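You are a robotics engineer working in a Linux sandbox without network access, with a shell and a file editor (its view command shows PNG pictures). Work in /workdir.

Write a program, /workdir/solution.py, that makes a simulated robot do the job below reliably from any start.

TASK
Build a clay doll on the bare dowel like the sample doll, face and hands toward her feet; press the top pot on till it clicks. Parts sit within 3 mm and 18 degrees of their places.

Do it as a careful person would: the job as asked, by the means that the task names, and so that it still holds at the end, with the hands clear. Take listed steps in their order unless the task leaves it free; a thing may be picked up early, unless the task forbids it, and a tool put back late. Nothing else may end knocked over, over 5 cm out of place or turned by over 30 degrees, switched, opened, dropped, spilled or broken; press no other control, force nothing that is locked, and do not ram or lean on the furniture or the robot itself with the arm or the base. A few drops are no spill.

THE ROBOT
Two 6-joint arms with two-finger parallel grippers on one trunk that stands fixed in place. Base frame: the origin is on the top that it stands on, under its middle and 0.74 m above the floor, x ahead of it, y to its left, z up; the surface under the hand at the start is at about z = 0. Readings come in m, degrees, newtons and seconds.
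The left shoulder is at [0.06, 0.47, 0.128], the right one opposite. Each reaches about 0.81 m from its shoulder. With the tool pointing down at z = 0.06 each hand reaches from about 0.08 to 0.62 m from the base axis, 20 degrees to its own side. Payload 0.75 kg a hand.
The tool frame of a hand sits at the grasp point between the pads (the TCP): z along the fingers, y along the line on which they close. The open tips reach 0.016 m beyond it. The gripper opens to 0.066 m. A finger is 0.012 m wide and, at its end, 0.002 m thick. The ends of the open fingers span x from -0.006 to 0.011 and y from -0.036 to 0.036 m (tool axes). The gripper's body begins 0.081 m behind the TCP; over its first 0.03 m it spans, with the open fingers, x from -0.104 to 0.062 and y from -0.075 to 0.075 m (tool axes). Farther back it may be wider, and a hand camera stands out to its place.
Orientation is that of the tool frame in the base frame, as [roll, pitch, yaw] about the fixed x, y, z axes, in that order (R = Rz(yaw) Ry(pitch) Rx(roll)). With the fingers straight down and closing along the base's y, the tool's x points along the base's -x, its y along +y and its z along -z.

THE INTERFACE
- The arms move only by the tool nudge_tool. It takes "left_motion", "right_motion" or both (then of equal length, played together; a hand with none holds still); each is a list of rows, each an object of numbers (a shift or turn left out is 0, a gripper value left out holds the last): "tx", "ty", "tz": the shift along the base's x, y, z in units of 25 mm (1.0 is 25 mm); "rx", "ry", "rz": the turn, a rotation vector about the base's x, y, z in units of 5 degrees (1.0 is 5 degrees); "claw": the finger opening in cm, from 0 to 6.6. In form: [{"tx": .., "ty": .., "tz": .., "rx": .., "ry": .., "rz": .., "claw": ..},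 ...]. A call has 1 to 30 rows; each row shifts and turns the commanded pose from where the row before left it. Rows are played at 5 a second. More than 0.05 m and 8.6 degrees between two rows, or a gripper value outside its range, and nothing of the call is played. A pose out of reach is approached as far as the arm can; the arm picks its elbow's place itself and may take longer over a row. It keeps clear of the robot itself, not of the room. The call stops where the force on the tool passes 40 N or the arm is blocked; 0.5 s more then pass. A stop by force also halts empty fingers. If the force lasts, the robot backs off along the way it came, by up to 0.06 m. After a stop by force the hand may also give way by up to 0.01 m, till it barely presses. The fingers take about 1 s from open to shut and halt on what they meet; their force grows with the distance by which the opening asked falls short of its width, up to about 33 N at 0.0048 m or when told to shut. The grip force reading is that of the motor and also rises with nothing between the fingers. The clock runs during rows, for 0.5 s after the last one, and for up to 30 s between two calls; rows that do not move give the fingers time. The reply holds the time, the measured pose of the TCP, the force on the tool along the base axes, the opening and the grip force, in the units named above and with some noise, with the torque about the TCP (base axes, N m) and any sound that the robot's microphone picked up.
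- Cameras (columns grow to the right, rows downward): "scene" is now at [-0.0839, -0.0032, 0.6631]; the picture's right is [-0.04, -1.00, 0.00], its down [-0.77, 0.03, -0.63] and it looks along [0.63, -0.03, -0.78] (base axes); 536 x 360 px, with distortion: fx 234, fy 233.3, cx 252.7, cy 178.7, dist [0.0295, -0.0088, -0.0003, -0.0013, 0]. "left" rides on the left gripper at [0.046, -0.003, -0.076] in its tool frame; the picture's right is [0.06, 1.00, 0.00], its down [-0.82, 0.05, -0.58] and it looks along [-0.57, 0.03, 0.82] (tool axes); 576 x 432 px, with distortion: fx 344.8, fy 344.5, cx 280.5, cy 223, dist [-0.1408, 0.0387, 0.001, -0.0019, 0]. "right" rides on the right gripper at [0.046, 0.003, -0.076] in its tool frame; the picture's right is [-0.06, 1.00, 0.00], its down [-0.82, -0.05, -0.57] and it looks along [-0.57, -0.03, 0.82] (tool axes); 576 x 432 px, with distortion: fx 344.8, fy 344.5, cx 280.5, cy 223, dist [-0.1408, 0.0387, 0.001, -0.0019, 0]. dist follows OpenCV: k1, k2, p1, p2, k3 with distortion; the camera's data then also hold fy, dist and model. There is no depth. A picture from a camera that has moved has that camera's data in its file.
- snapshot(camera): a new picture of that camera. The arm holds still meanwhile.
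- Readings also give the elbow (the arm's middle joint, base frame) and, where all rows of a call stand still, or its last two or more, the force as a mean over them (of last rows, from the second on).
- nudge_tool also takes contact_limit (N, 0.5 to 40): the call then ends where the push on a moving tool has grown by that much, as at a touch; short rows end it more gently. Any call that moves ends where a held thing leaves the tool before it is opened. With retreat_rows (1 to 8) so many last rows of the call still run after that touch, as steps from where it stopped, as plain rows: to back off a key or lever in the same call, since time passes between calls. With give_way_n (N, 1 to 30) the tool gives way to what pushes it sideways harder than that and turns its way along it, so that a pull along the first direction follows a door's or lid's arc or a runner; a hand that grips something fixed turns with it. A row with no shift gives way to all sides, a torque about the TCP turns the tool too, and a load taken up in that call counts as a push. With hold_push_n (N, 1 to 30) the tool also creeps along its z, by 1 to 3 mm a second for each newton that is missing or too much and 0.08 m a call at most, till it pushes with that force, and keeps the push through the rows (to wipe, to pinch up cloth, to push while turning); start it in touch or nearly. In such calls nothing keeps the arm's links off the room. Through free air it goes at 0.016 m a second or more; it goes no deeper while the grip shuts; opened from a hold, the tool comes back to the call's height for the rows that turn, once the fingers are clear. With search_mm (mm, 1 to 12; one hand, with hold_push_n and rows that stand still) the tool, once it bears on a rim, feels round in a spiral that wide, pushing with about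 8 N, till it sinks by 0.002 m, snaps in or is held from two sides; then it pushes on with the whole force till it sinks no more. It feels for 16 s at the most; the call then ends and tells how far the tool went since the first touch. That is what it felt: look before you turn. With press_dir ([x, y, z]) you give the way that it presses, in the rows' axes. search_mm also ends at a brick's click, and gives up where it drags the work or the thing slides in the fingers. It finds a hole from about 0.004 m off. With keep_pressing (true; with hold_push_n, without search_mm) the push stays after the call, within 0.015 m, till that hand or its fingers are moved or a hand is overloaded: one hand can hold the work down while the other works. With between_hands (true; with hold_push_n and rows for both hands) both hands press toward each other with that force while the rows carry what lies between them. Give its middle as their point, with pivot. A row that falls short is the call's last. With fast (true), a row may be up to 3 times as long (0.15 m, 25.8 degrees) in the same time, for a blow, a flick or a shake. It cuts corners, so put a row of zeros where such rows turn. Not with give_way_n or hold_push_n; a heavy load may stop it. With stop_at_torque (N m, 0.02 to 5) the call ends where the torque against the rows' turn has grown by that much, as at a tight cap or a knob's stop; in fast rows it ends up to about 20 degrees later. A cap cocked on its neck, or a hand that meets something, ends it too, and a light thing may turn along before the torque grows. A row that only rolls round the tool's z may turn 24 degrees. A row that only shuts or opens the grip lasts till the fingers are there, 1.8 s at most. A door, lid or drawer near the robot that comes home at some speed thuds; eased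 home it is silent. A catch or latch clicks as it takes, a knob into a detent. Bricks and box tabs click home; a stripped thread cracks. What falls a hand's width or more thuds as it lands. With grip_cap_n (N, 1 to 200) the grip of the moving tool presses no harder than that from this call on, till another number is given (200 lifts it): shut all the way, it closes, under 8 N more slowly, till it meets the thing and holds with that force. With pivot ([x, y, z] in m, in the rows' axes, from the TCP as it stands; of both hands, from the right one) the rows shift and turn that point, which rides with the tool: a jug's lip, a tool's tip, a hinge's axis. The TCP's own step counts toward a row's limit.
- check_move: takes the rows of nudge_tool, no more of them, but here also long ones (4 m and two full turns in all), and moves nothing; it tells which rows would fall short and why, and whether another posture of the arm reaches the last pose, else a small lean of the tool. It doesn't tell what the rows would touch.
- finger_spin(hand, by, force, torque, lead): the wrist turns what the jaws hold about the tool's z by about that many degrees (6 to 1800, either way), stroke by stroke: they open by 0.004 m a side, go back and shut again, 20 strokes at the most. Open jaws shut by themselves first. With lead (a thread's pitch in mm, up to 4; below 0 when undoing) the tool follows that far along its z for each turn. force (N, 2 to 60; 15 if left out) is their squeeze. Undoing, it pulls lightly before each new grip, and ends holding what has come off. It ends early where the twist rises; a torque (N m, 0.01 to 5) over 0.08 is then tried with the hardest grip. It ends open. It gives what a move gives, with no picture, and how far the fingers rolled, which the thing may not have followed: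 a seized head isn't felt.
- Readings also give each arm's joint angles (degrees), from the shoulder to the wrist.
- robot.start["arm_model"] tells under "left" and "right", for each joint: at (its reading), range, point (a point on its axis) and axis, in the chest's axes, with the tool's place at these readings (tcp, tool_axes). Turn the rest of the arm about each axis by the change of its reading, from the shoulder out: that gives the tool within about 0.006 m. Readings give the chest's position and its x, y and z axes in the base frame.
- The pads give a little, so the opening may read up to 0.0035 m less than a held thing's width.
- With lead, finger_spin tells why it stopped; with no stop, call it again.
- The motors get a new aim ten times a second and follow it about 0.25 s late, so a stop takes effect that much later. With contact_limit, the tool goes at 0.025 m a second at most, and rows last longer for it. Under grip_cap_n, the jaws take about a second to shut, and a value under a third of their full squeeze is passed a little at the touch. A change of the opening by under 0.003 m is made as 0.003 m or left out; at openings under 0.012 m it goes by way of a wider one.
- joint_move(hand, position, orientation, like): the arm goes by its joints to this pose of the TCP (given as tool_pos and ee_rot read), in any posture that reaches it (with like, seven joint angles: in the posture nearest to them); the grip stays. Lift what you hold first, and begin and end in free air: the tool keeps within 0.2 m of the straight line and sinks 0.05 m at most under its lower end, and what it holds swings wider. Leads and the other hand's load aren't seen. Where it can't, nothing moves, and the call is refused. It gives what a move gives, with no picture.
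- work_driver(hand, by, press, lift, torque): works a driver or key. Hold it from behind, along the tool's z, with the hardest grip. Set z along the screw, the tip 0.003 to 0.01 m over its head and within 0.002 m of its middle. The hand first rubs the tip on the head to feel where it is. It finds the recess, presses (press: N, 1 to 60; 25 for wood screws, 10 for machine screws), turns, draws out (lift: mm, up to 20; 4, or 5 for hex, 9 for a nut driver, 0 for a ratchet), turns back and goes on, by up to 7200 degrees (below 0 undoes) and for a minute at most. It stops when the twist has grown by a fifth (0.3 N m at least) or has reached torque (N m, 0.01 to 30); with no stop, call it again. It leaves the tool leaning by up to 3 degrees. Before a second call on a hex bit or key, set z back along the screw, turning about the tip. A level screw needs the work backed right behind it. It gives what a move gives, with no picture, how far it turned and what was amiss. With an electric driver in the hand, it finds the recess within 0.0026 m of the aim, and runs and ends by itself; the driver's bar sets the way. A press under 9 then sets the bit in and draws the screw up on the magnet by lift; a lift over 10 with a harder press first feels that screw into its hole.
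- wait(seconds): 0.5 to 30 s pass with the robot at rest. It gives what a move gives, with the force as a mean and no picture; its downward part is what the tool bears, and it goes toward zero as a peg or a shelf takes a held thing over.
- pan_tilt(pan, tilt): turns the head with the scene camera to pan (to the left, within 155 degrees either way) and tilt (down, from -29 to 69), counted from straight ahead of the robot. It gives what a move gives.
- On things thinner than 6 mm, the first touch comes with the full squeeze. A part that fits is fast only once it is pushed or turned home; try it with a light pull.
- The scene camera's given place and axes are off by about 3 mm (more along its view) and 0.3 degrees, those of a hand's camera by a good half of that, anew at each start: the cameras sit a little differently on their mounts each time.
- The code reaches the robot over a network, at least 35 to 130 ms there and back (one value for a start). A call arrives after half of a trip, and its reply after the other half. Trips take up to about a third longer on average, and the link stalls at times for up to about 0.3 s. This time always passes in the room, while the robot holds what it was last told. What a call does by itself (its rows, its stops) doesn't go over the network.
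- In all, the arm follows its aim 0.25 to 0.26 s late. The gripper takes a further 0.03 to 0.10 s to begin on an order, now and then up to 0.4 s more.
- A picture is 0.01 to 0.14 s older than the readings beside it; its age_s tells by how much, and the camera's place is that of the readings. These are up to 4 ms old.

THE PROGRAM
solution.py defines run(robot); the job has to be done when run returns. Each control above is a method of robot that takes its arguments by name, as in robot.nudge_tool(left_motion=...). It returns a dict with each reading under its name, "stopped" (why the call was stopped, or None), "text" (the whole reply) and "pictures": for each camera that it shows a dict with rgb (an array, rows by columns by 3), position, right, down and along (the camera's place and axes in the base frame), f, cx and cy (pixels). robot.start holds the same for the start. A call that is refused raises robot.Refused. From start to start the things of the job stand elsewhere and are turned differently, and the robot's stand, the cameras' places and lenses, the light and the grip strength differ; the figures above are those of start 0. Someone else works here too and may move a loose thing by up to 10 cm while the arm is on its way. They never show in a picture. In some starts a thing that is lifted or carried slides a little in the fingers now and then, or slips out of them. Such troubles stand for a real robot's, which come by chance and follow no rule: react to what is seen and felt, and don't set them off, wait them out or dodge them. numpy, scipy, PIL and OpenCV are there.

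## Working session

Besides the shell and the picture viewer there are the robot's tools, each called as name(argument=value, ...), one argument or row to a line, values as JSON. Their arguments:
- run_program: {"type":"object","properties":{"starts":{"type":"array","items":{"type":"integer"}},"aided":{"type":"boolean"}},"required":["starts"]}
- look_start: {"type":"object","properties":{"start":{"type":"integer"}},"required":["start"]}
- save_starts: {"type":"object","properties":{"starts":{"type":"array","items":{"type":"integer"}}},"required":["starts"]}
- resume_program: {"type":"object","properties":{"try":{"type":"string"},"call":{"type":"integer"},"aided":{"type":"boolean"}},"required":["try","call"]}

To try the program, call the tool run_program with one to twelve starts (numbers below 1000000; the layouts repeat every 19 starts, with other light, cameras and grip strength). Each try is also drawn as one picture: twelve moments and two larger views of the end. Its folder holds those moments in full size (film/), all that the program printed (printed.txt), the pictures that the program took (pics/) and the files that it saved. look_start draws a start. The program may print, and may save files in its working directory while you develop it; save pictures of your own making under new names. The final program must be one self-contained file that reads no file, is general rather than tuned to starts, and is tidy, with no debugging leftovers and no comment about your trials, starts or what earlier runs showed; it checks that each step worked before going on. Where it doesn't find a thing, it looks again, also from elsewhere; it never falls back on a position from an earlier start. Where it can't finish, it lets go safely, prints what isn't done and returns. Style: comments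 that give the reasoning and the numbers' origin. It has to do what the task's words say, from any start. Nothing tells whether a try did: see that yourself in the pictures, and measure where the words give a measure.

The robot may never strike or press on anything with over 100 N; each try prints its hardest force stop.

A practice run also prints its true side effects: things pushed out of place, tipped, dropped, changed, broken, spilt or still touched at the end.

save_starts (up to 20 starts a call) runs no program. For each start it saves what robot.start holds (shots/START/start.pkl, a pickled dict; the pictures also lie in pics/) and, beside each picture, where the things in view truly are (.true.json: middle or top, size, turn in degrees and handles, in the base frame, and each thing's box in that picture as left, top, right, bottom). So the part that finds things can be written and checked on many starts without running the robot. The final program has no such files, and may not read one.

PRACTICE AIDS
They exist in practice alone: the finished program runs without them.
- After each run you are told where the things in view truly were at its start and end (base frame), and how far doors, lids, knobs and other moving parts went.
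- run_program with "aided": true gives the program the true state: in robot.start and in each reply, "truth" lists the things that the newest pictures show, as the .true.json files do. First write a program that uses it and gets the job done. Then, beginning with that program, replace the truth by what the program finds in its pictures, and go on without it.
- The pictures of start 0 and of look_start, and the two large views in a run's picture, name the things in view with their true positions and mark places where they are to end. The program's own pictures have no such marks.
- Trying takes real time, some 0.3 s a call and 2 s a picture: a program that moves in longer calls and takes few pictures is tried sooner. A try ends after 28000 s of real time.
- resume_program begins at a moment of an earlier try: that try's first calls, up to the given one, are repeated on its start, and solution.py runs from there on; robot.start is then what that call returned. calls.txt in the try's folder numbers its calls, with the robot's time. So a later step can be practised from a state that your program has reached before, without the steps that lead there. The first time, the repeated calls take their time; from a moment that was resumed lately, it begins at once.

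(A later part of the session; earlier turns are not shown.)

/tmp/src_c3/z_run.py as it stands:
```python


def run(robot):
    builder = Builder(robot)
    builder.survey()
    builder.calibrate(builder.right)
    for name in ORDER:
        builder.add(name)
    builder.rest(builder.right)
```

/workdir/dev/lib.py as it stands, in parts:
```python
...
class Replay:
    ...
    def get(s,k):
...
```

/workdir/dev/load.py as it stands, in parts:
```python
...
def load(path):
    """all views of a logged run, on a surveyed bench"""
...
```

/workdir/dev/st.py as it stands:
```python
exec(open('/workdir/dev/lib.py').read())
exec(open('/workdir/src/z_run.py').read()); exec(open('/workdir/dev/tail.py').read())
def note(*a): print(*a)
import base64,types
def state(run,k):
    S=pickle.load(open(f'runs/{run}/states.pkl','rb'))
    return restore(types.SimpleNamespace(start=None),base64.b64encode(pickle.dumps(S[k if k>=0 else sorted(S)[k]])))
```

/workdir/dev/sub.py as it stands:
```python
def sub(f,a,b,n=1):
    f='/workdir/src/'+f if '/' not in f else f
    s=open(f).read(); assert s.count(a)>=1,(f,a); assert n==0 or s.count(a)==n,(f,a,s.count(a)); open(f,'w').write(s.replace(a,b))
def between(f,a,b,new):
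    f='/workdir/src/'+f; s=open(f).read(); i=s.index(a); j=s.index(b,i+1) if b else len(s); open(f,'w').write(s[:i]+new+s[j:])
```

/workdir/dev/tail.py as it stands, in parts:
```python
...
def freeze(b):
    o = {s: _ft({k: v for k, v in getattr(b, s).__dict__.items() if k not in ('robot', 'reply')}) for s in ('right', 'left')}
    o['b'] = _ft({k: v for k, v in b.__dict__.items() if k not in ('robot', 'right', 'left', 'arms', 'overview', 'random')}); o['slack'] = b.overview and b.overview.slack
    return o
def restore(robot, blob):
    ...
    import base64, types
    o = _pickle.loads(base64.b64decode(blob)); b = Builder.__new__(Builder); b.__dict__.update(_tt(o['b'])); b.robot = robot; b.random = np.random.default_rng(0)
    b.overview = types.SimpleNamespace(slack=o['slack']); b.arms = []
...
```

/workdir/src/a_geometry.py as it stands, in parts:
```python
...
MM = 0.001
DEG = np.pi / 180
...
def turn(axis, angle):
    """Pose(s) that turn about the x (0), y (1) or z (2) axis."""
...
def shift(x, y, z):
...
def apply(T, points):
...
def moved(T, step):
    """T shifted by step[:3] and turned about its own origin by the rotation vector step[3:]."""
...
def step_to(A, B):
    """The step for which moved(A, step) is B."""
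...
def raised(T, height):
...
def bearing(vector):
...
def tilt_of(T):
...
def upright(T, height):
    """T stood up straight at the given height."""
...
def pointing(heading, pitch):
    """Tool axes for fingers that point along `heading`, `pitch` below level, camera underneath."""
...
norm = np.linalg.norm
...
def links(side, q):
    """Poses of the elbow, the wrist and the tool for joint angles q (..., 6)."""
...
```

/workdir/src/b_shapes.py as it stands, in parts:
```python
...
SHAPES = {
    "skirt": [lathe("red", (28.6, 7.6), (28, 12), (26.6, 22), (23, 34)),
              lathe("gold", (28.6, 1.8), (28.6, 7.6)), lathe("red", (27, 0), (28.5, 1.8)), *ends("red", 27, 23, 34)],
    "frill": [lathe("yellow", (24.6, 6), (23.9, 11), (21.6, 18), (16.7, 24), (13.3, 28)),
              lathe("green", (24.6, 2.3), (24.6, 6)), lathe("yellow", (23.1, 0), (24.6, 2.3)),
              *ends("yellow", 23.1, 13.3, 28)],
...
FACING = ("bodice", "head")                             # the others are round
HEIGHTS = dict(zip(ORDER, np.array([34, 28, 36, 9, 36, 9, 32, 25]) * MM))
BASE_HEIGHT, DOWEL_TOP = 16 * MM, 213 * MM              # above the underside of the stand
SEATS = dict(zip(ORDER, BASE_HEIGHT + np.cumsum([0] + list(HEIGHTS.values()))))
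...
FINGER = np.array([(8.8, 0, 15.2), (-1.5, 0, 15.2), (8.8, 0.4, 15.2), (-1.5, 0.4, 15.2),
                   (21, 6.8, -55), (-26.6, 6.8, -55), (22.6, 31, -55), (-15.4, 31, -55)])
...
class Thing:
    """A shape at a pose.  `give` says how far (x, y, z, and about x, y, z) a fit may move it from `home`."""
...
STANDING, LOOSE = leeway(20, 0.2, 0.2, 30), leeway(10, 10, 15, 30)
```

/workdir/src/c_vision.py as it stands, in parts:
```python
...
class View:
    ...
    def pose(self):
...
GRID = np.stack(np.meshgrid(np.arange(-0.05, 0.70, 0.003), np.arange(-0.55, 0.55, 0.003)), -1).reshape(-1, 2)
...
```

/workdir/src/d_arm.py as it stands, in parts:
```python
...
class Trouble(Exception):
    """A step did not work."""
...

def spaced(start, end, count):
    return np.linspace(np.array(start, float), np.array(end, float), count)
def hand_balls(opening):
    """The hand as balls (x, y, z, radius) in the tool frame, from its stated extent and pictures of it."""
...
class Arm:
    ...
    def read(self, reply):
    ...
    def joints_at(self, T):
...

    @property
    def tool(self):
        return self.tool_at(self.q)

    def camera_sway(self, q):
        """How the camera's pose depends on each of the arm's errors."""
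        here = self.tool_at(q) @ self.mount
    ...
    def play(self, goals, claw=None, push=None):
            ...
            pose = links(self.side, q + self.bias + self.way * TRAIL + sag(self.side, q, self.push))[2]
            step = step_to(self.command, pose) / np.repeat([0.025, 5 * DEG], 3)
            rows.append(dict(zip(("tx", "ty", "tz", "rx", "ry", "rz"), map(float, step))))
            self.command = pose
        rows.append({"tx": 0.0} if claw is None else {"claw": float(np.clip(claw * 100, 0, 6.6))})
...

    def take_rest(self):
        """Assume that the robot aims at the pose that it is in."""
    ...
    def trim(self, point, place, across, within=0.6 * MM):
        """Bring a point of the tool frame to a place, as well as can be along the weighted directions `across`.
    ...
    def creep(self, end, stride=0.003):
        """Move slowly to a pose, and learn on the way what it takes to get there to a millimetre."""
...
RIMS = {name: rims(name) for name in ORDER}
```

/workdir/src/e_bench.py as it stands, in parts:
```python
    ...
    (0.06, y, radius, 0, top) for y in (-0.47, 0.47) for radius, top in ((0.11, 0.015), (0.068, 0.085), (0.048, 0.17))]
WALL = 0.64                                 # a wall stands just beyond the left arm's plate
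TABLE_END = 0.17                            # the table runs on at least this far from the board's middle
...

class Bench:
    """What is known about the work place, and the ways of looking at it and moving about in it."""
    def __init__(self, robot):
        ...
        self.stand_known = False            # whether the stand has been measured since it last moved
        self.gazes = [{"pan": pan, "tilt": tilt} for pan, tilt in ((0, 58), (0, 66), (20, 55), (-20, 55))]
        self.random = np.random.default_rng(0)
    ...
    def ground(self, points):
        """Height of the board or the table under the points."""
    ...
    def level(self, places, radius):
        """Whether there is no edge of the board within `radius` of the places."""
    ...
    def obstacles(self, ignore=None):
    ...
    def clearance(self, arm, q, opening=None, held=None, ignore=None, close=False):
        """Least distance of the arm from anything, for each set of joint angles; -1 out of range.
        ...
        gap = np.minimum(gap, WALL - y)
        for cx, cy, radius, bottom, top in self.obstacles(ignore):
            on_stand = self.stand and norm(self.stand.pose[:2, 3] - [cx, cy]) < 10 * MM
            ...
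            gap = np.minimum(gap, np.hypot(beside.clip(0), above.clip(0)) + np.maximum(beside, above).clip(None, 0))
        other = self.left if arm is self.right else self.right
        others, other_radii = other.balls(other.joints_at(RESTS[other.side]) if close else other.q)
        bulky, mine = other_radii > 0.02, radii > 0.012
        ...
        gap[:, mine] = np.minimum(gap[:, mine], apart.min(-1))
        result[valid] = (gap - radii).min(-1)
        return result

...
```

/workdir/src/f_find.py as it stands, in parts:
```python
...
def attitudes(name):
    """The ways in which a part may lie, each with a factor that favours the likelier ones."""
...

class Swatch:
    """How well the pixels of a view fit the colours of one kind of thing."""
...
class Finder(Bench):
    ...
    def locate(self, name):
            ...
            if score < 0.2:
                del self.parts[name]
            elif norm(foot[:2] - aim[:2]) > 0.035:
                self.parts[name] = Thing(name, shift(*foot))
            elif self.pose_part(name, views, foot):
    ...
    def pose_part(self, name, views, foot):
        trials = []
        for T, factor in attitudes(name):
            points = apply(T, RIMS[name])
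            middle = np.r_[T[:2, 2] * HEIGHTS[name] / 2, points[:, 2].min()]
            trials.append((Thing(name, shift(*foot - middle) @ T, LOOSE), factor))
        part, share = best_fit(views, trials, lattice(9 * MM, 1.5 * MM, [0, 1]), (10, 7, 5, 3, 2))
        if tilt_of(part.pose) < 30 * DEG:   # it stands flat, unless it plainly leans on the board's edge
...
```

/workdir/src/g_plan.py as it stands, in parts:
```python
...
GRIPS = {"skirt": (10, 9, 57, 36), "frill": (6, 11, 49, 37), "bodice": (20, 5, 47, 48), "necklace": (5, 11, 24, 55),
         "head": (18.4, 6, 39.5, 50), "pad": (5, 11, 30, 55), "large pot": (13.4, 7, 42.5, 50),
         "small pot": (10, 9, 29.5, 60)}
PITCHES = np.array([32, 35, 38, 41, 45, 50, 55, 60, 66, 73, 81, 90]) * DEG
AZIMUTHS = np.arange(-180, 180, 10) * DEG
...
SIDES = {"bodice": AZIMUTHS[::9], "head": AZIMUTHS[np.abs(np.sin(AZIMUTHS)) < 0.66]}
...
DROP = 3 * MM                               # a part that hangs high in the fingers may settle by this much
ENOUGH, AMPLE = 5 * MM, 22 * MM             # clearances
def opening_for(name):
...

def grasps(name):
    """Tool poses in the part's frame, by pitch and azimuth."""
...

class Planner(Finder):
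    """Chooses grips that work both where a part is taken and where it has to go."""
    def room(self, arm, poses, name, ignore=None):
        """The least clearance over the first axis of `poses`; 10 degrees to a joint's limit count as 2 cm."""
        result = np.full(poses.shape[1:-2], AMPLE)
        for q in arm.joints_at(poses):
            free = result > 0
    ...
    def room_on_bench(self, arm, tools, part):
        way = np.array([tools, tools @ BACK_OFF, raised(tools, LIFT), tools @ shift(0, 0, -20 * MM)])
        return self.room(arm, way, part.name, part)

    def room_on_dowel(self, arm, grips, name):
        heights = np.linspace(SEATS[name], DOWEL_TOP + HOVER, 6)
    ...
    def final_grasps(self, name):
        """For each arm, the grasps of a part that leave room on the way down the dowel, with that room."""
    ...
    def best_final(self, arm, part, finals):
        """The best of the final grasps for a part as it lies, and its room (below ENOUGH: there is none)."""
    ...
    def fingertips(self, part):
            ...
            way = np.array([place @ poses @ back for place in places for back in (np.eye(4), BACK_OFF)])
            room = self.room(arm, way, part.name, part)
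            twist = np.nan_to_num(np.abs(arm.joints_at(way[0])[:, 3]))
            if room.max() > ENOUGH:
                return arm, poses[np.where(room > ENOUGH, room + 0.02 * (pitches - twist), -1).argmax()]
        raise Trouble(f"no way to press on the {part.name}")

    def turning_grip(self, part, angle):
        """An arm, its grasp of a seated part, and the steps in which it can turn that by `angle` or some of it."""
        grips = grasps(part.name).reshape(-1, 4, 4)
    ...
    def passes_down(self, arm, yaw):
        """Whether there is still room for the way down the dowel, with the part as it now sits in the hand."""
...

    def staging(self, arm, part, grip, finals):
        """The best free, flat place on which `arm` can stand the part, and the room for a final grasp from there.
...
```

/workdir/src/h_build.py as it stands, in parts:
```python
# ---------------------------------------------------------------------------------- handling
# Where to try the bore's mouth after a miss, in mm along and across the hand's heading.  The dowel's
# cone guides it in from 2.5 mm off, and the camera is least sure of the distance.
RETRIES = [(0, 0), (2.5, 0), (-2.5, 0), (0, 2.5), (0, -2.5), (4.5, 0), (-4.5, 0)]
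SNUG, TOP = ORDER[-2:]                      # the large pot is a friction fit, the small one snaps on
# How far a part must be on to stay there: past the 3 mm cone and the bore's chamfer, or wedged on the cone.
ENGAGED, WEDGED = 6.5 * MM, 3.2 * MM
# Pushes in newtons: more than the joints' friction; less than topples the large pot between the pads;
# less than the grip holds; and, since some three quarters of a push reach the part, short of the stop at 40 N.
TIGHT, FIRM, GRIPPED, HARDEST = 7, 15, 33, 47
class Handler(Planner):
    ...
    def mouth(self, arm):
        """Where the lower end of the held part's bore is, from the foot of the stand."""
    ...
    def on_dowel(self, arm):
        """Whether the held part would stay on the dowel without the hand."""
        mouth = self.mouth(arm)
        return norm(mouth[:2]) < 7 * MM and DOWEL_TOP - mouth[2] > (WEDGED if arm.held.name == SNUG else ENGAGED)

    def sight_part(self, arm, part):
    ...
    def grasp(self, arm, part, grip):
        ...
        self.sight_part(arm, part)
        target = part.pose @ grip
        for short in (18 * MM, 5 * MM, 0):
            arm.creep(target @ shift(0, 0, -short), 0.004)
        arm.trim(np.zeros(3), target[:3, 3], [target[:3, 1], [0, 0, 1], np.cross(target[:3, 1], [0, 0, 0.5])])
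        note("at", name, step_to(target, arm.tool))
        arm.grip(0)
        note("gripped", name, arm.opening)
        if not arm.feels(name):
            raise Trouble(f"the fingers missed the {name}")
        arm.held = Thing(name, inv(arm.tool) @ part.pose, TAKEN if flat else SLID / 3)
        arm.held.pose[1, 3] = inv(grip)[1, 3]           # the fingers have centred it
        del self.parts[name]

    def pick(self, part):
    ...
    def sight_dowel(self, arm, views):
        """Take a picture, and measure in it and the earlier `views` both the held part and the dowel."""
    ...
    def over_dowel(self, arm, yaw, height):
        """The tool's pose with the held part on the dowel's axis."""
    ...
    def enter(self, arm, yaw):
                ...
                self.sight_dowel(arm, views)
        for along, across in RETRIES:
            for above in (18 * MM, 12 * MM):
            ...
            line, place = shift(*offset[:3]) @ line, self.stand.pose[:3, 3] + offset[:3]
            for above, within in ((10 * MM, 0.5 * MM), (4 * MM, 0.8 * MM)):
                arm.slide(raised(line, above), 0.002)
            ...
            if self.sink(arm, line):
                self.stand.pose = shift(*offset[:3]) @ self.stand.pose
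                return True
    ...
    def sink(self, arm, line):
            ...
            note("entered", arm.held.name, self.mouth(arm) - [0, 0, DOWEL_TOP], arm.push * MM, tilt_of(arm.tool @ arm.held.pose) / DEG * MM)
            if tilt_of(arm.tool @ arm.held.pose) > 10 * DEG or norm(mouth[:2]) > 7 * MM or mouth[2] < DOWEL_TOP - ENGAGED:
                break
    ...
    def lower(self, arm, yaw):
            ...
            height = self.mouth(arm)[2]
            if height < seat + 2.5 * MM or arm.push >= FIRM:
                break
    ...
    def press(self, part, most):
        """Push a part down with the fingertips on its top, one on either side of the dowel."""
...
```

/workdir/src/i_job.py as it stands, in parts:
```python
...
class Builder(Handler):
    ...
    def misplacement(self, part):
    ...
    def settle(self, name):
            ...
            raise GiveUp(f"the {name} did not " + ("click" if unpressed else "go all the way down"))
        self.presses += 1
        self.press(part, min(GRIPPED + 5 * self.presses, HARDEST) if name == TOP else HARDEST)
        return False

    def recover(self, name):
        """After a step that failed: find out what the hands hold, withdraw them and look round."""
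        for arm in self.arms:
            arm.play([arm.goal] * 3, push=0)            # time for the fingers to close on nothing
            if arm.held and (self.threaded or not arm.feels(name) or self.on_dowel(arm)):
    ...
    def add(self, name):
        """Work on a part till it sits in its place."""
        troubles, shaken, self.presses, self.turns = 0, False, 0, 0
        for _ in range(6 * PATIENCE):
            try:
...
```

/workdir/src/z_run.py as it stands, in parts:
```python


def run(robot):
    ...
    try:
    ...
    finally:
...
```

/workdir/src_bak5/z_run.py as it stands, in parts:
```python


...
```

```bash
cd /workdir && python3 - <<'P'
exec(open('dev/sub.py').read())
# --- rows
sub('d_arm.py','''def spaced(start, end, count):''','''def rows_for(step):
    """A step of the tool as rows for the robot, in its units and within its 50 mm and 8.6 degrees a row."""
    count = int(max(norm(step[:3]) / 0.049, norm(step[3:]) / (8.5 * DEG))) + 1
    step = step / count / np.repeat([0.025, 5 * DEG], 3)
    return [dict(zip(("tx", "ty", "tz", "rx", "ry", "rz"), map(float, step)))] * count


def spaced(start, end, count):''')
sub('d_arm.py','''            step = step_to(self.command, pose) / np.repeat([0.025, 5 * DEG], 3)
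            rows.append(dict(zip(("tx", "ty", "tz", "rx", "ry", "rz"), map(float, step))))
''','''            rows += rows_for(step_to(self.command, pose))
''')
sub('d_arm.py','''    def take_rest(self):''','''    def may_reach(self, pose):
        """Whether the robot, which keeps clear of itself, would let the tool go straight to a pose."""
        step = step_to(self.reading, links(self.side, self.joints_at(pose))[2])
        return not np.isnan(step).any() and "fall short" not in self.robot.check_move(
            **{self.side + "_motion": rows_for(step)})["text"]

    def take_rest(self):''')
sub('d_arm.py','''        step = step_to(self.reading, links(self.side, self.joints_at(pose))[2])
        return not np.isnan(step).any() and "fall short" not in self.robot.check_move(
            **{self.side + "_motion": rows_for(step)})["text"]
''','''        q = self.joints_at(pose)
        if np.isnan(q).any():
            return False
        rows = rows_for(step_to(self.reading, links(self.side, q)[2]))
        return "fall short" not in self.robot.check_move(**{self.side + "_motion": rows})["text"]
''')
# --- keep-out
sub('e_bench.py','''WALL = 0.64 ''','''# The robot holds a hand back from wider zones, by its own reckoning of where that is; fitted to check_move's answers.
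KEEP_OUT = [(-0.005, 0, 0.065, 0, 0.06), (-0.02, 0, 0.04, 0, 0.75)] + [
    (0.06, y, radius, 0, top) for y in (-0.47, 0.47) for radius, top in ((0.125, 0.05), (0.115, 0.1), (0.05, 0.2))]
WALL = 0.64 ''')
sub('e_bench.py','''class Bench:''','''def distance(points, cylinder, worth=1):
    """Signed distance of points (x, y, z) from a cylinder; the height above its top counts `worth` times."""
    (x, y, z), (cx, cy, radius, bottom, top) = points, cylinder
    beside, above = np.hypot(x - cx, y - cy) - radius, np.maximum((z - top) * worth, bottom - z)
    return np.hypot(beside.clip(0), above.clip(0)) + np.maximum(beside, above).clip(None, 0)


class Bench:''')
between('e_bench.py','''        for cx, cy, radius, bottom, top in self.obstacles(ignore):''','''        other = self.left if arm is self.right else self.right
        others, other_radii''','''        for cylinder in self.obstacles(ignore):
            on_stand = self.stand and norm(self.stand.pose[:2, 3] - cylinder[:2]) < 10 * MM
            gap = np.minimum(gap, distance((x, y, z), cylinder, worth if on_stand else 1))
''')
sub('e_bench.py','''        result[valid] = (gap - radii).min(-1)
''','''        hand = hand_balls(arm.opening if opening is None else opening)
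        reckoned = np.moveaxis(np.float32(apply(links(arm.side, q[valid])[2], hand[:, :3])), -1, 0)
        leave = np.min([distance(reckoned, zone) for zone in KEEP_OUT], 0) - hand[:, 3]
        result[valid] = np.minimum((gap - radii).min(-1), 2 * leave.min(-1))    # those zones hold a margin already
''')
# --- entry
sub('h_build.py','''# Where to try the bore's mouth after a miss, in mm along and across the hand's heading.  The dowel's
# cone guides it in from 2.5 mm off, and the camera is least sure of the distance.
RETRIES = [(0, 0), (2.5, 0), (-2.5, 0), (0, 2.5), (0, -2.5), (4.5, 0), (-4.5, 0)]''','''# Where to try the bore's mouth, in mm along and across the hand's heading.  The dowel's cone guides it
# in from 2.5 mm off.  The camera is least sure of the distance, and puts the dowel about 1 mm too far out.
AIMS = [(-1, 0), (-3.2, 0), (1.2, 0), (-1, 2.5), (-1, -2.5), (-5.5, 0), (3.5, 0)]''')
sub('h_build.py','in RETRIES','in AIMS')
sub('h_build.py','''# How far a part must be on to stay there: past the 3 mm cone and the bore's chamfer, or wedged on the cone.
ENGAGED, WEDGED = 6.5 * MM, 3.2 * MM''','''# How far a part must be on to stay there: past the 3 mm cone and the bore's chamfer, or wedged on half the cone.
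ENGAGED, WEDGED = 6.5 * MM, 1.5 * MM''')
sub('h_build.py','''        mouth = self.mouth(arm)
        return norm(mouth[:2]) < 7 * MM and DOWEL_TOP - mouth[2] > (WEDGED if arm.held.name == SNUG else ENGAGED)''','''        mouth = self.mouth(arm)
        wedges = arm.held.name == SNUG and tilt_of(arm.tool @ arm.held.pose) < 7 * DEG
        return norm(mouth[:2]) < 7 * MM and DOWEL_TOP - mouth[2] > (WEDGED if wedges else ENGAGED)''')
between('h_build.py','''        for along, across in AIMS:''','''            for above, within in''','''        for along, across in AIMS:
            offset = (turn(2, bearing(self.over_dowel(arm, yaw, 0)[:, 1])) @ [across * MM, -along * MM, 0, 0])[:3]
            for above in (18 * MM, 12 * MM):
                arm.creep(shift(*offset) @ self.over_dowel(arm, yaw, DOWEL_TOP + above), 0.006)
            self.sight_dowel(arm, views)
            if not self.passes_down(arm, yaw):
                return False
            line, place = shift(*offset) @ self.over_dowel(arm, yaw, DOWEL_TOP), self.stand.pose[:3, 3] + offset
''')
sub('h_build.py','((10 * MM, 0.5 * MM), (4 * MM, 0.8 * MM))','((10 * MM, 0.5 * MM), (5 * MM, 0.8 * MM))')
sub('h_build.py','self.stand.pose = shift(*offset[:3]) @ self.stand.pose','self.stand.pose = shift(*offset) @ self.stand.pose')
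sub('h_build.py','''            if tilt_of(arm.tool @ arm.held.pose) > 10 * DEG or norm''','''            if tilt_of(arm.tool @ arm.held.pose) > (4 if arm.held.name == SNUG else 10) * DEG or norm''')
P
sed -n '/def sink/,/def lower/p' src/h_build.py
```

```text
    def sink(self, arm, line):
        """Lower the held part from `line`, its pose level with the tip; True if it goes on.

        It is pushed lightly while it may be resting on the tip, and firmly once the cone is inside.
        """
        inside = np.array([0.5, 2] if arm.held.name == SNUG else [1, 4]) * MM
        arm.slide(raised(line, -4 * MM), 0.0015)
        for _ in range(12):
            depth = DOWEL_TOP - self.mouth(arm)[2]
            most = np.interp(depth, inside, [3, FIRM])
            if arm.push >= most:
                break
            arm.bear_down(raised(line, -np.clip(depth, 2 * MM, ENGAGED) - 4 * MM), most, 0.0015)
            self.measure_held(arm, self.look(arm))
            mouth = self.mouth(arm)
            note("entered", arm.held.name, self.mouth(arm) - [0, 0, DOWEL_TOP], arm.push * MM, tilt_of(arm.tool @ arm.held.pose) / DEG * MM)
            if tilt_of(arm.tool @ arm.held.pose) > (4 if arm.held.name == SNUG else 10) * DEG or norm(mouth[:2]) > 7 * MM or mouth[2] < DOWEL_TOP - ENGAGED:
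                break
        return self.on_dowel(arm)

    def lower(self, arm, yaw):
```

```bash
cd /workdir && python3 - <<'P'
exec(open('dev/sub.py').read())
sub('h_build.py','''        mouth = self.mouth(arm)
        wedges = arm.held.name == SNUG and tilt_of(arm.tool @ arm.held.pose) < 7 * DEG
''','''        mouth, wedges = self.mouth(arm), arm.held.name == SNUG and arm.lean < 7 * DEG
''')
sub('h_build.py','''            if tilt_of(arm.tool @ arm.held.pose) > (4 if arm.held.name == SNUG else 10) * DEG or norm(mouth[:2]) > 7 * MM or mouth[2] < DOWEL_TOP - ENGAGED:''',
'''            if arm.lean > (TOPPLING if snug else 10 * DEG) or norm(mouth[:2]) > 7 * MM or mouth[2] < DOWEL_TOP - ENGAGED:''')
sub('h_build.py','''        inside = np.array([0.5, 2] if arm.held.name == SNUG else [1, 4]) * MM
''','''        snug = arm.held.name == SNUG
        inside = np.array([0.5, 2] if snug else [1, 4]) * MM
''')
sub('h_build.py','''            if height < seat + 2.5 * MM or arm.push >= FIRM:''','''            if height < seat + 2.5 * MM or arm.push >= FIRM or (name == SNUG and arm.lean > TOPPLING):''')
sub('h_build.py','''# Pushes in newtons''','''TOPPLING = 4 * DEG                          # from this lean on, pushing only turns the large pot between the pads
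# Pushes in newtons''')
sub('d_arm.py','''    def camera_sway(self, q):''','''    @property
    def lean(self):
        """How far the held part is from upright."""
        return tilt_of(self.tool @ self.held.pose)

    def camera_sway(self, q):''')

# --- grasp: vet and shun
between('h_build.py','''        target = part.pose @ grip
        for short''','''        note("gripped"''','''        target = part.pose @ grip
        self.shunned.append((arm, target))              # till it has worked
        if not arm.may_reach(target):
            raise Trouble(f"the hand would come too near the robot at the {name}")
        for short in (18 * MM, 5 * MM, 0):
            arm.creep(target @ shift(0, 0, -short), 0.004)
        arm.trim(np.zeros(3), target[:3, 3], [target[:3, 1], [0, 0, 1], np.cross(target[:3, 1], [0, 0, 0.5])])
        note("at", name, step_to(target, arm.tool))
        if norm(step_to(target, arm.tool)[:3]) > 6 * MM:
            arm.take_rest()
            raise Trouble(f"the hand did not get to the {name}")
        arm.grip(0)
''')
sub('h_build.py','''        del self.parts[name]

    def pick''','''        del self.parts[name], self.shunned[-1]

    def pick''')

between('g_plan.py','''def grasps(name):''','''class Planner''','''def grasps(name, pitches=PITCHES, azimuths=None):
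    """Tool poses in the part's frame, by pitch and azimuth."""
    height, depth = np.array(GRIPS[name][:2]) * MM
    azimuths = SIDES.get(name, AZIMUTHS) if azimuths is None else azimuths
    pinch = np.array([3.3 * MM, 0, depth])
    x, _, z = FINGER[0] * MM - pinch        # the fingers' lowest corner stays 1.5 mm above the part's underside
    poses = np.array([shift(0, 0, max(height, 1.5 * MM + z * np.sin(pitch) + x * np.cos(pitch)))
                      @ pointing(azimuths, np.full(len(azimuths), pitch)) @ shift(*-pinch) for pitch in pitches])
    if name == "bodice":                    # the fingers close on the middle between its arms and its back
        across = poses[..., :3, 1]
        extent = across @ np.vstack([piece.points for piece in SHAPES[name]]).T
        poses[..., :3, 3] += across * (extent.max(-1) + extent.min(-1))[..., None] / 2
        poses[..., 2, 3] += 5 * MM * (np.abs(across[..., 0]) > 0.95)            # up by its hands
    return poses


def any_grasps(name):
    """Grasps from all round, for a part that lies on its side or on its head."""
    pitches = np.r_[PITCHES, np.arange(105, 390, 15) * DEG]
    return grasps(name, pitches, AZIMUTHS if name == "bodice" else None).reshape(-1, 4, 4)


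def resting(name, turned):
    """The pose of a part, turned so, that rests on the ground over the origin."""
    lowest = apply(turned, RIMS[name])[:, 2].min()
    return shift(*-turned[:2, 2] * HEIGHTS[name] / 2, -lowest) @ turned


''')
sub('f_find.py','''            points = apply(T, RIMS[name])
            middle = np.r_[T[:2, 2] * HEIGHTS[name] / 2, points[:, 2].min()]
            trials.append((Thing(name, shift(*foot - middle) @ T, LOOSE), factor))
''','''            trials.append((Thing(name, shift(*foot) @ resting(name, T), LOOSE), factor))
''')
s=open('src/g_plan.py').read(); i=s.index('def resting'); j=s.index('class Planner'); rest=s[i:j]; open('src/g_plan.py','w').write(s[:i]+s[j:])
sub('f_find.py','class Swatch:',rest+'class Swatch:')
sub('f_find.py','''        trials = []
        for T, factor in attitudes(name):
            trials.append((Thing(name, shift(*foot) @ resting(name, T), LOOSE), factor))
''','''        trials = [(Thing(name, shift(*foot) @ resting(name, T), LOOSE), factor) for T, factor in attitudes(name)]
''')

sub('g_plan.py','''        result = np.full(poses.shape[1:-2], AMPLE)
''','''        result = np.where((poses[0, ..., 2, 2] < -0.2) & (np.abs(poses[0, ..., 2, 1]) < 0.5), AMPLE, -1)   # from above
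''')
sub('g_plan.py','''        return self.room(arm, way, part.name, part)

    def room_on_dowel''','''        room = self.room(arm, way, part.name, part)
        for failed in (tool for its_arm, tool in self.shunned if its_arm is arm):
            alike = np.sum(tools[..., :3, :3] * failed[:3, :3], (-1, -2)) > 1 + 2 * np.cos(20 * DEG)
            near = norm(tools[..., :3, 3] - failed[:3, 3], axis=-1) < 0.02
            room = np.where(alike & near, np.minimum(room, ENOUGH / 2), room)
        return room

    def room_on_dowel''')
between('g_plan.py','''    def staging(self''',None,'''    def free_places(self, part):
        """Flat places with space for a part, 4 cm apart; the roomy ones in the middle of the right arm's field first."""
        radius = norm(RIMS[part.name][:, :2], axis=1).max()
        places = GRID[::9][(GRID[::9, 0] > 0.1) & (GRID[::9, 0] + radius < self.board.pose[0, 3] + TABLE_END)]
        space = np.min([norm(places - [x, y], axis=1) - r - radius for x, y, r, _, _ in self.obstacles(part)], 0)
        merit = np.minimum(space, 0.06) - 0.15 * norm(places - [0.3, -0.15], axis=1)
        merit[~self.level(places, radius + 5 * MM) | (space < 0.015) | (np.abs(places[:, 1]) > 0.4)] = -1
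        while merit.max() > -1:
            place = places[merit.argmax()]
            merit[norm(places - place, axis=1) < 0.04] = -1
            yield shift(*place, self.ground(place))

    def staging(self, arm, part, grip, finals):
        """The best pose in which `arm` can put the part down, and the room for a final grasp from there.

        Upright is tried first, then tipped about the line of the pads onto its side or its head.  If
        no pose offers a final grasp, it is the first that the arm can reach.
        """
        best = None, -1
        for tip in np.array([0, 90, -90, 180]) * DEG:
            ways = turn(2, AZIMUTHS[::2]) @ resting(part.name, moved(np.eye(4), np.r_[0, 0, 0, tip * grip[:3, 1]]))
            if best[1] > ENOUGH or (ways[0] @ grip)[2, 2] > -0.45:
                continue
            tried = 0
            for place in self.free_places(part):
                room = self.room_on_bench(arm, raised(place @ ways @ grip, DROP), part)
                for k in np.argsort(-room)[:len(ways) if tip or part.name in FACING else 1]:
                    if room[k] > max(best[1], ENOUGH) and best[1] < 3 * ENOUGH:
                        there = Thing(part.name, place @ ways[k])
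                        then = max(self.best_final(each, there, finals)[1] for each in self.arms)
                        best = max(best, (there.pose, np.clip(then, 0, room[k])), key=lambda pair: pair[1])
                tried += room.max() > ENOUGH
                if tried == 20 or best[1] >= 3 * ENOUGH:
                    break
        return best

    def choose(self, part):
        """An arm and a grasp for a part: one that can go on to the dowel, or else one that can move it."""
        finals = self.final_grasps(part.name)
        for arm in self.arms:
            grip, room = self.best_final(arm, part, finals)
            if room > ENOUGH:
                return arm, grip
        grips = any_grasps(part.name) if tilt_of(part.pose) > 30 * DEG else grasps(part.name).reshape(-1, 4, 4)
        tools, best = part.pose @ grips, (0, None, None)
        # A hand about 65 degrees steep is surest, with the fingers level.
        awkward = 0.01 * np.abs(np.arcsin(-tools[:, 2, 2].clip(-1, 1)) - 65 * DEG) + 0.03 * np.abs(tools[:, 2, 1])
        for arm in self.arms:
            room = self.room_on_bench(arm, tools, part)
            merit = np.where(room > 0, np.minimum(room, room * 5 - 4 * ENOUGH) - awkward, -1)
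            while merit.max() > -1 and best[0] < 2 * ENOUGH:
                k = merit.argmax()
                merit[np.sum(tools[:, :3, :3] * tools[k, :3, :3], (1, 2)) > 1 + 2 * np.cos(25 * DEG)] = -1
                place, then = self.staging(arm, part, grips[k], finals)
                if place is not None:
                    worth = min(room[k], ENOUGH) + min(then, ENOUGH)
                    best = max(best, (worth, arm, grips[k]), key=lambda entry: entry[0])
        if best[1] is None:
            raise Trouble(f"no way to grip the {part.name}")
        return best[1:]
''')
sub('e_bench.py','''        self.gazes = ''','''        self.shunned = []                   # arms and tool poses with which a grip has failed
        self.gazes = ''')
sub('i_job.py','''        troubles, shaken, self.presses, self.turns = 0, False, 0, 0
''','''        troubles, shaken, self.presses, self.turns, self.shunned = 0, False, 0, 0, []
''')
sub('i_job.py','''        self.presses += 1
        self.press(part, min(GRIPPED + 5 * self.presses, HARDEST) if name == TOP else HARDEST)
''','''        self.presses += 1
        if self.presses == 3 and self.misplacement(part)[2] > DOWEL_TOP - SEATS[name] - 2 * ENGAGED and name != TOP:
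            self.threaded = False           # it is jammed askew on the tip: take it off and begin again
            self.fumbles = 0
            self.pick(part)
        else:
            self.press(part, min(GRIPPED + 5 * self.presses, HARDEST) if name == TOP else HARDEST)
''')
sub('/workdir/dev/tail.py',"b.robot = robot; b.random","b.__dict__['shunned'] = []; b.robot = robot; b.random")
sub('/workdir/dev/tail.py',"'overview', 'random')","'overview', 'random', 'shunned')")
P
cat > /tmp/t.py <<'P'
exec(open('/workdir/dev/st.py').read())
import time
def plan(b,name,steps=3):
    for _ in range(steps):
        part=b.parts[name]; t=time.time(); arm,grip=b.choose(part); T=part.pose@grip
        fin=b.final_grasps(name); direct=b.best_final(arm,part,fin)[1]
        print(name,arm.side,'world pitch %.0f heading %.0f camera up %.2f roll %.0f'%(np.arcsin(-T[2,2])/DEG,bearing(T[:,2])/DEG,T[2,0],np.arcsin(T[2,1])/DEG),'part pitch %.0f'%(np.arcsin(-grip[2,2])/DEG),'room %.1f'%(b.room_on_bench(arm,T[None],part)[0]/MM),'direct %.1f'%(direct/MM),'%.1fs'%(time.time()-t))
        if direct>ENOUGH: return True
        t=time.time(); P,then=b.staging(arm,part,grip,fin); print('  ->',P[:3,3],'tilt %.0f'%(tilt_of(P)/DEG),'then %.1f'%(then/MM),'%.1fs'%(time.time()-t)); b.parts[name]=Thing(name,P)
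if __name__=='__main__':
  for run,k,name in (('028_start6',154,'bodice'),('028_start12',432,'small pot'),('028_start8',None,'large pot'),('028_start11',None,'pad')):
    D=[d for d in pickle.load(open(f'runs/{run}/dump.pkl','rb')) if d[1]=='posed' and d[2]==name and (k is None or d[0]==k)][0]
    b=state(run,D[0]); b.parts[name]=Thing(name,D[3]); plan(b,name)
P
cp /tmp/t.py dev/t_regrasp.py; python3 dev/t_regrasp.py
```

```text
bodice right world pitch 67 heading 29 camera up -0.39 roll 0 part pitch -15 room 14.3 direct -1000.0 8.0s
  -> [ 0.23 -0.16  0.01] tilt 90 then 0.0 3.8s
bodice right world pitch 58 heading -180 camera up 0.53 roll 0 part pitch 32 room 22.0 direct -1000.0 14.5s
  -> [ 0.24 -0.16  0.  ] tilt 0 then 18.8 0.0s
bodice right world pitch 45 heading -180 camera up -0.71 roll 0 part pitch 45 room 21.6 direct 21.6 0.1sTraceback (most recent call last):
  File "/workdir/dev/t_regrasp.py", line 13, in <module>
    b=state(run,D[0]); b.parts[name]=Thing(name,D[3]); plan(b,name)
                                                       ~~~~^^^^^^^^
  File "/workdir/dev/t_regrasp.py", line 5, in plan
    part=b.parts[name]; t=time.time(); arm,grip=b.choose(part); T=part.pose@grip
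                                                ~~~~~~~~^^^^^^
  File "/workdir/src/g_plan.py", line 198, in choose
    raise Trouble(f"no way to grip the {part.name}")
Trouble: no way to grip the small pot
```

```bash
cd /workdir && cat > /tmp/t.py <<'P'
exec(open('/workdir/dev/st.py').read())
run,k,name='028_start12',432,'small pot'
D=[d for d in pickle.load(open(f'runs/{run}/dump.pkl','rb')) if d[1]=='posed' and d[2]==name and d[0]==k][0]
b=state(run,D[0]); part=b.parts[name]=Thing(name,D[3]); arm=b.right
print(part.pose[:3,3],arm.errors[:6]/DEG,arm.errors[6:]*1000, b.stand.pose[:3,3])
g=grasps(name); T=part.pose@g
np.set_printoptions(precision=0,linewidth=250)
def show(r): 
    for p,row in zip(PITCHES,r): print('%2.0f'%(p/DEG),' '.join('  .' if x<-.5 else '%3.0f'%(x*1000) for x in row))
print('  ',' '.join('%3.0f'%(bearing(t[:,2]+1e-3*-t[:,0])/DEG/10) for t in T[0]))
show(b.clearance(arm,arm.joints_at(T),opening_for(name),ignore=part,close=True))
K=KEEP_OUT[:]; KEEP_OUT[:]=[(5,5,.1,0,1)]
show(b.clearance(arm,arm.joints_at(T),opening_for(name),ignore=part,close=True))
P
python3 /tmp/t.py
```

```text
[ 0.14 -0.36  0.01] [ 1.37 -0.52 -0.22 -2.61 -1.5   2.02] [ 0.56  0.92  2.59 -3.13  0.28  0.    4.68  2.6  -0.49] [ 0.19 -0.07  0.01]
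   -17 -16 -15 -14 -13 -12 -11 -10  -9  -8  -7  -6  -5  -4  -3  -2  -1  -0   1   2   3   4   5   6   7   8   9  10  11  12  13  14  15  16  17  18
32   .   .   .   .   .   .   .   .   .   .   .   .   . -49 -70 -88   .   .   .   .   .   .   .   .   .   .   .   .   .   .   .   .   .   .   .   .
35   .   .   .   .   .   .   .   .   .   .   .   . -49 -50 -73 -90 -118 -118 -117   .   .   .   .   .   .   .   .   .   .   .   .   .   .   .   .   .
38   .   .   .   .   .   .   .   .   .   .   . -50 -50 -53 -75 -92 -111 -111 -111   .   .   .   .   .   .   .   . -113 -113 -102 -78 -64   .   .   .   .
41   .   .   .   .   .   .   .   .   .   . -48 -49 -49 -55 -70 -93 -105 -105 -105   .   .   .   .   .   .   .   . -106 -106 -103 -80 -66 -45 -25   .   .
45   .   .   .   .   .   .   .   .   .   . -48 -47 -48 -59 -68 -95 -98 -98 -98   .   .   .   .   .   .   .   . -97 -97 -98 -82 -65 -50 -30 -26   .
50   .   .   .   .   .   .   .   .   . -41 -45 -45 -46 -60 -72 -87 -96 -98 -98   .   .   .   .   .   .   .   . -90 -89 -88 -85 -63 -56 -38 -28   .
55   .   .   .   .   .   .   .   .   . -41 -43 -43 -51 -61 -76 -82 -95 -96 -97   .   .   .   .   .   .   .   . -82 -82 -82 -79 -68 -52 -45 -30 -28
60 -27   .   .   .   .   .   .   . -32 -41 -42 -42 -55 -63 -70 -82 -90 -90 -91   .   .   .   .   .   .   .   . -74 -75 -75 -71 -71 -52 -47 -37 -30
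66 -30   .   .   .   .   .   .   . -32 -40 -43 -47 -57 -64 -67 -81 -83 -84 -85 -83   .   .   .   .   .   . -66 -67 -72 -71 -68 -62 -60 -47 -43 -34
73 -36 -29   .   .   .   .   . -22 -31 -41 -46 -55 -60 -65 -67 -75 -78 -79 -78 -74 -64 -59 -60 -52 -53 -52 -58 -64 -70 -71 -67 -61 -55 -54 -48 -40
81 -43 -41 -29   .   .   .   . -26 -36 -41 -52 -57 -63 -65 -67 -69 -72 -71 -71 -61 -52 -50 -44 -34 -45 -45 -51 -58 -66 -68 -69 -63 -58 -58 -59 -52
90 -57 -48 -44   .   .   . -54 -39 -45 -50 -61 -62 -64 -63 -63 -63 -64 -63 -58 -47 -43 -37 -21 -11 -27 -39 -39 -48 -59 -62 -63 -64 -62 -63 -63 -64
32   .   .   .   .   .   .   .   .   .   .   .   .   .   3   2   1   .   .   .   .   .   .   .   .   .   .   .   .   .   .   .   .   .   .   .   .
35   .   .   .   .   .   .   .   .   .   .   .   .   6   3   2   1 -11 -26 -26   .   .   .   .   .   .   .   .   .   .   .   .   .   .   .   .   .
38   .   .   .   .   .   .   .   .   .   .   .   6   6   3   2   1 -11 -21 -23   .   .   .   .   .   .   .   . -24 -21 -13   1   2   .   .   .   .
41   .   .   .   .   .   .   .   .   .   .   7   6   6   3   2   1 -12 -17 -22   .   .   .   .   .   .   .   . -23 -17 -14   1   2   3   5   .   .
45   .   .   .   .   .   .   .   .   .   .   7   6   6   3   2   1 -11 -11 -20   .   .   .   .   .   .   .   . -20 -12 -11   1   2   3   6   6   .
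50   .   .   .   .   .   .   .   .   .   9   7   6   5   4   2   2  -5 -10 -16   .   .   .   .   .   .   .   . -17 -11  -5   2   2   3   5   6   .
55   .   .   .   .   .   .   .   .   .   9   7   5   5   4   3   2  -1  -9 -13   .   .   .   .   .   .   .   . -13  -9  -2   2   3   4   5   5   7
60   9   .   .   .   .   .   .   .  12   9   7   5   5   4   3   3  -1  -7  -9   .   .   .   .   .   .   .   .  -9  -7  -2   3   3   4   5   5   7
66   9   .   .   .   .   .   .   .  12   9   7   5   5   5   4   4   0  -4  -5  -3   .   .   .   .   .   .  -2  -5  -4  -0   4   4   5   5   5   7
73   9  12   .   .   .   .   .  16  13  10   7   6   5   5   5   5   2   1   1   5   4  -1  -2  -2  -2   3   5   2   0   2   5   5   5   5   6   7
81  10  13   7   .   .   .   .   6  13  10   8   6   5   5   6   6   6   6   8  11  12   9   9  10   9  12  11   8   7   6   6   6   6   5   6   7
90  10  12  -4   .   .   . -15  -5  11  10   8   6   5   5   6   5   6   8   9  12  16  20  24  25  21  16  12   9   8   6   5   5   6   5   6   8
```

```bash
cd /workdir && python3 - <<'P'
exec(open('dev/sub.py').read())
between('g_plan.py','def any_grasps','class Planner','''def any_grasps(part):
    """Grasps from all round and either way up.  A lying bodice has to be taken as it has rolled."""
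    rolled = part.name == "bodice" and tilt_of(part.pose) > 30 * DEG
    return grasps(part.name, np.r_[PITCHES, np.arange(100, 390, 12) * DEG], AZIMUTHS if rolled else None).reshape(-1, 4, 4)


''')
sub('g_plan.py','''        grips = any_grasps(part.name) if tilt_of(part.pose) > 30 * DEG else grasps(part.name).reshape(-1, 4, 4)
''','''        grips = any_grasps(part)
''')
between('g_plan.py','''    def staging(self''','''    def choose(self''','''    def prospect(self, part, finals):
        """What a part's pose is worth: the room for a final grasp, or less than ENOUGH if it needs another move."""
        if tilt_of(part.pose) < DEG:
            return max(0.9 * ENOUGH, *(self.best_final(arm, part, finals)[1] for arm in self.arms))
        righting = part.pose @ grasps(part.name, PITCHES[:4], AZIMUTHS if part.name == "bodice" else None)
        return 0.8 * ENOUGH / AMPLE * max(0, self.room_on_bench(self.right, righting, part).max())

    def staging(self, arm, part, grip, finals):
        """The most promising pose in which `arm` can put the part down (or None), and its prospect.

        That is upright if the grip allows it, else tipped about the line of the pads onto its side or head.
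        """
        best = None, -1
        for tip, goal in ((0, 3 * ENOUGH), (90, 0.7 * ENOUGH), (-90, 0.7 * ENOUGH), (180, 0)):
            ways = turn(2, AZIMUTHS[::2]) @ resting(part.name, moved(np.eye(4), np.r_[0, 0, 0, tip * DEG * grip[:3, 1]]))
            tried = 0
            for place in self.free_places(part) if (ways[0] @ grip)[2, 2] < -0.45 else []:
                if tried == 20 or best[1] >= goal:
                    break
                room = self.room_on_bench(arm, raised(place @ ways @ grip, DROP), part)
                tried += room.max() > ENOUGH
                for k in np.argsort(-room)[:len(ways) if tip or part.name in FACING else 1]:
                    if room[k] > max(best[1], ENOUGH) and best[1] < goal:
                        worth = min(room[k], self.prospect(Thing(part.name, place @ ways[k]), finals))
                        best = max(best, (place @ ways[k], worth), key=lambda pair: pair[1])
        return best

''')
sub('g_plan.py','''            while merit.max() > -1 and best[0] < 2 * ENOUGH:''','''            while merit.max() > -1 and best[0] < 2 * ENOUGH:''')
P
python3 dev/t_regrasp.py
```

```text
bodice right world pitch 62 heading 29 camera up -0.47 roll 0 part pitch -20 room 15.2 direct -1000.0 0.2s
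  -> [ 0.23 -0.16  0.01] tilt 90 then 4.0 0.0s
bodice right world pitch 62 heading 180 camera up 0.47 roll 0 part pitch 28 room 22.0 direct -1000.0 0.4s
  -> [ 0.24 -0.16  0.  ] tilt 0 then 12.3 0.2s
bodice right world pitch 45 heading -180 camera up -0.71 roll 0 part pitch 45 room 21.6 direct 21.6 0.1s
small pot right world pitch 44 heading -121 camera up 0.72 roll -0 part pitch 44 room 2.2 direct -1000.0 1.0s
  -> [ 0.3  -0.14  0.01] tilt 0 then 17.9 0.2s
small pot right world pitch 60 heading 100 camera up -0.50 roll 0 part pitch 60 room 22.0 direct 21.8 0.8sTraceback (most recent call last):
  File "/workdir/dev/t_regrasp.py", line 13, in <module>
    b=state(run,D[0]); b.parts[name]=Thing(name,D[3]); plan(b,name)
                                                       ~~~~^^^^^^^^
  File "/workdir/dev/t_regrasp.py", line 5, in plan
    part=b.parts[name]; t=time.time(); arm,grip=b.choose(part); T=part.pose@grip
                                                ~~~~~~~~^^^^^^
  File "/workdir/src/g_plan.py", line 201, in choose
    raise Trouble(f"no way to grip the {part.name}")
Trouble: no way to grip the large pot
```

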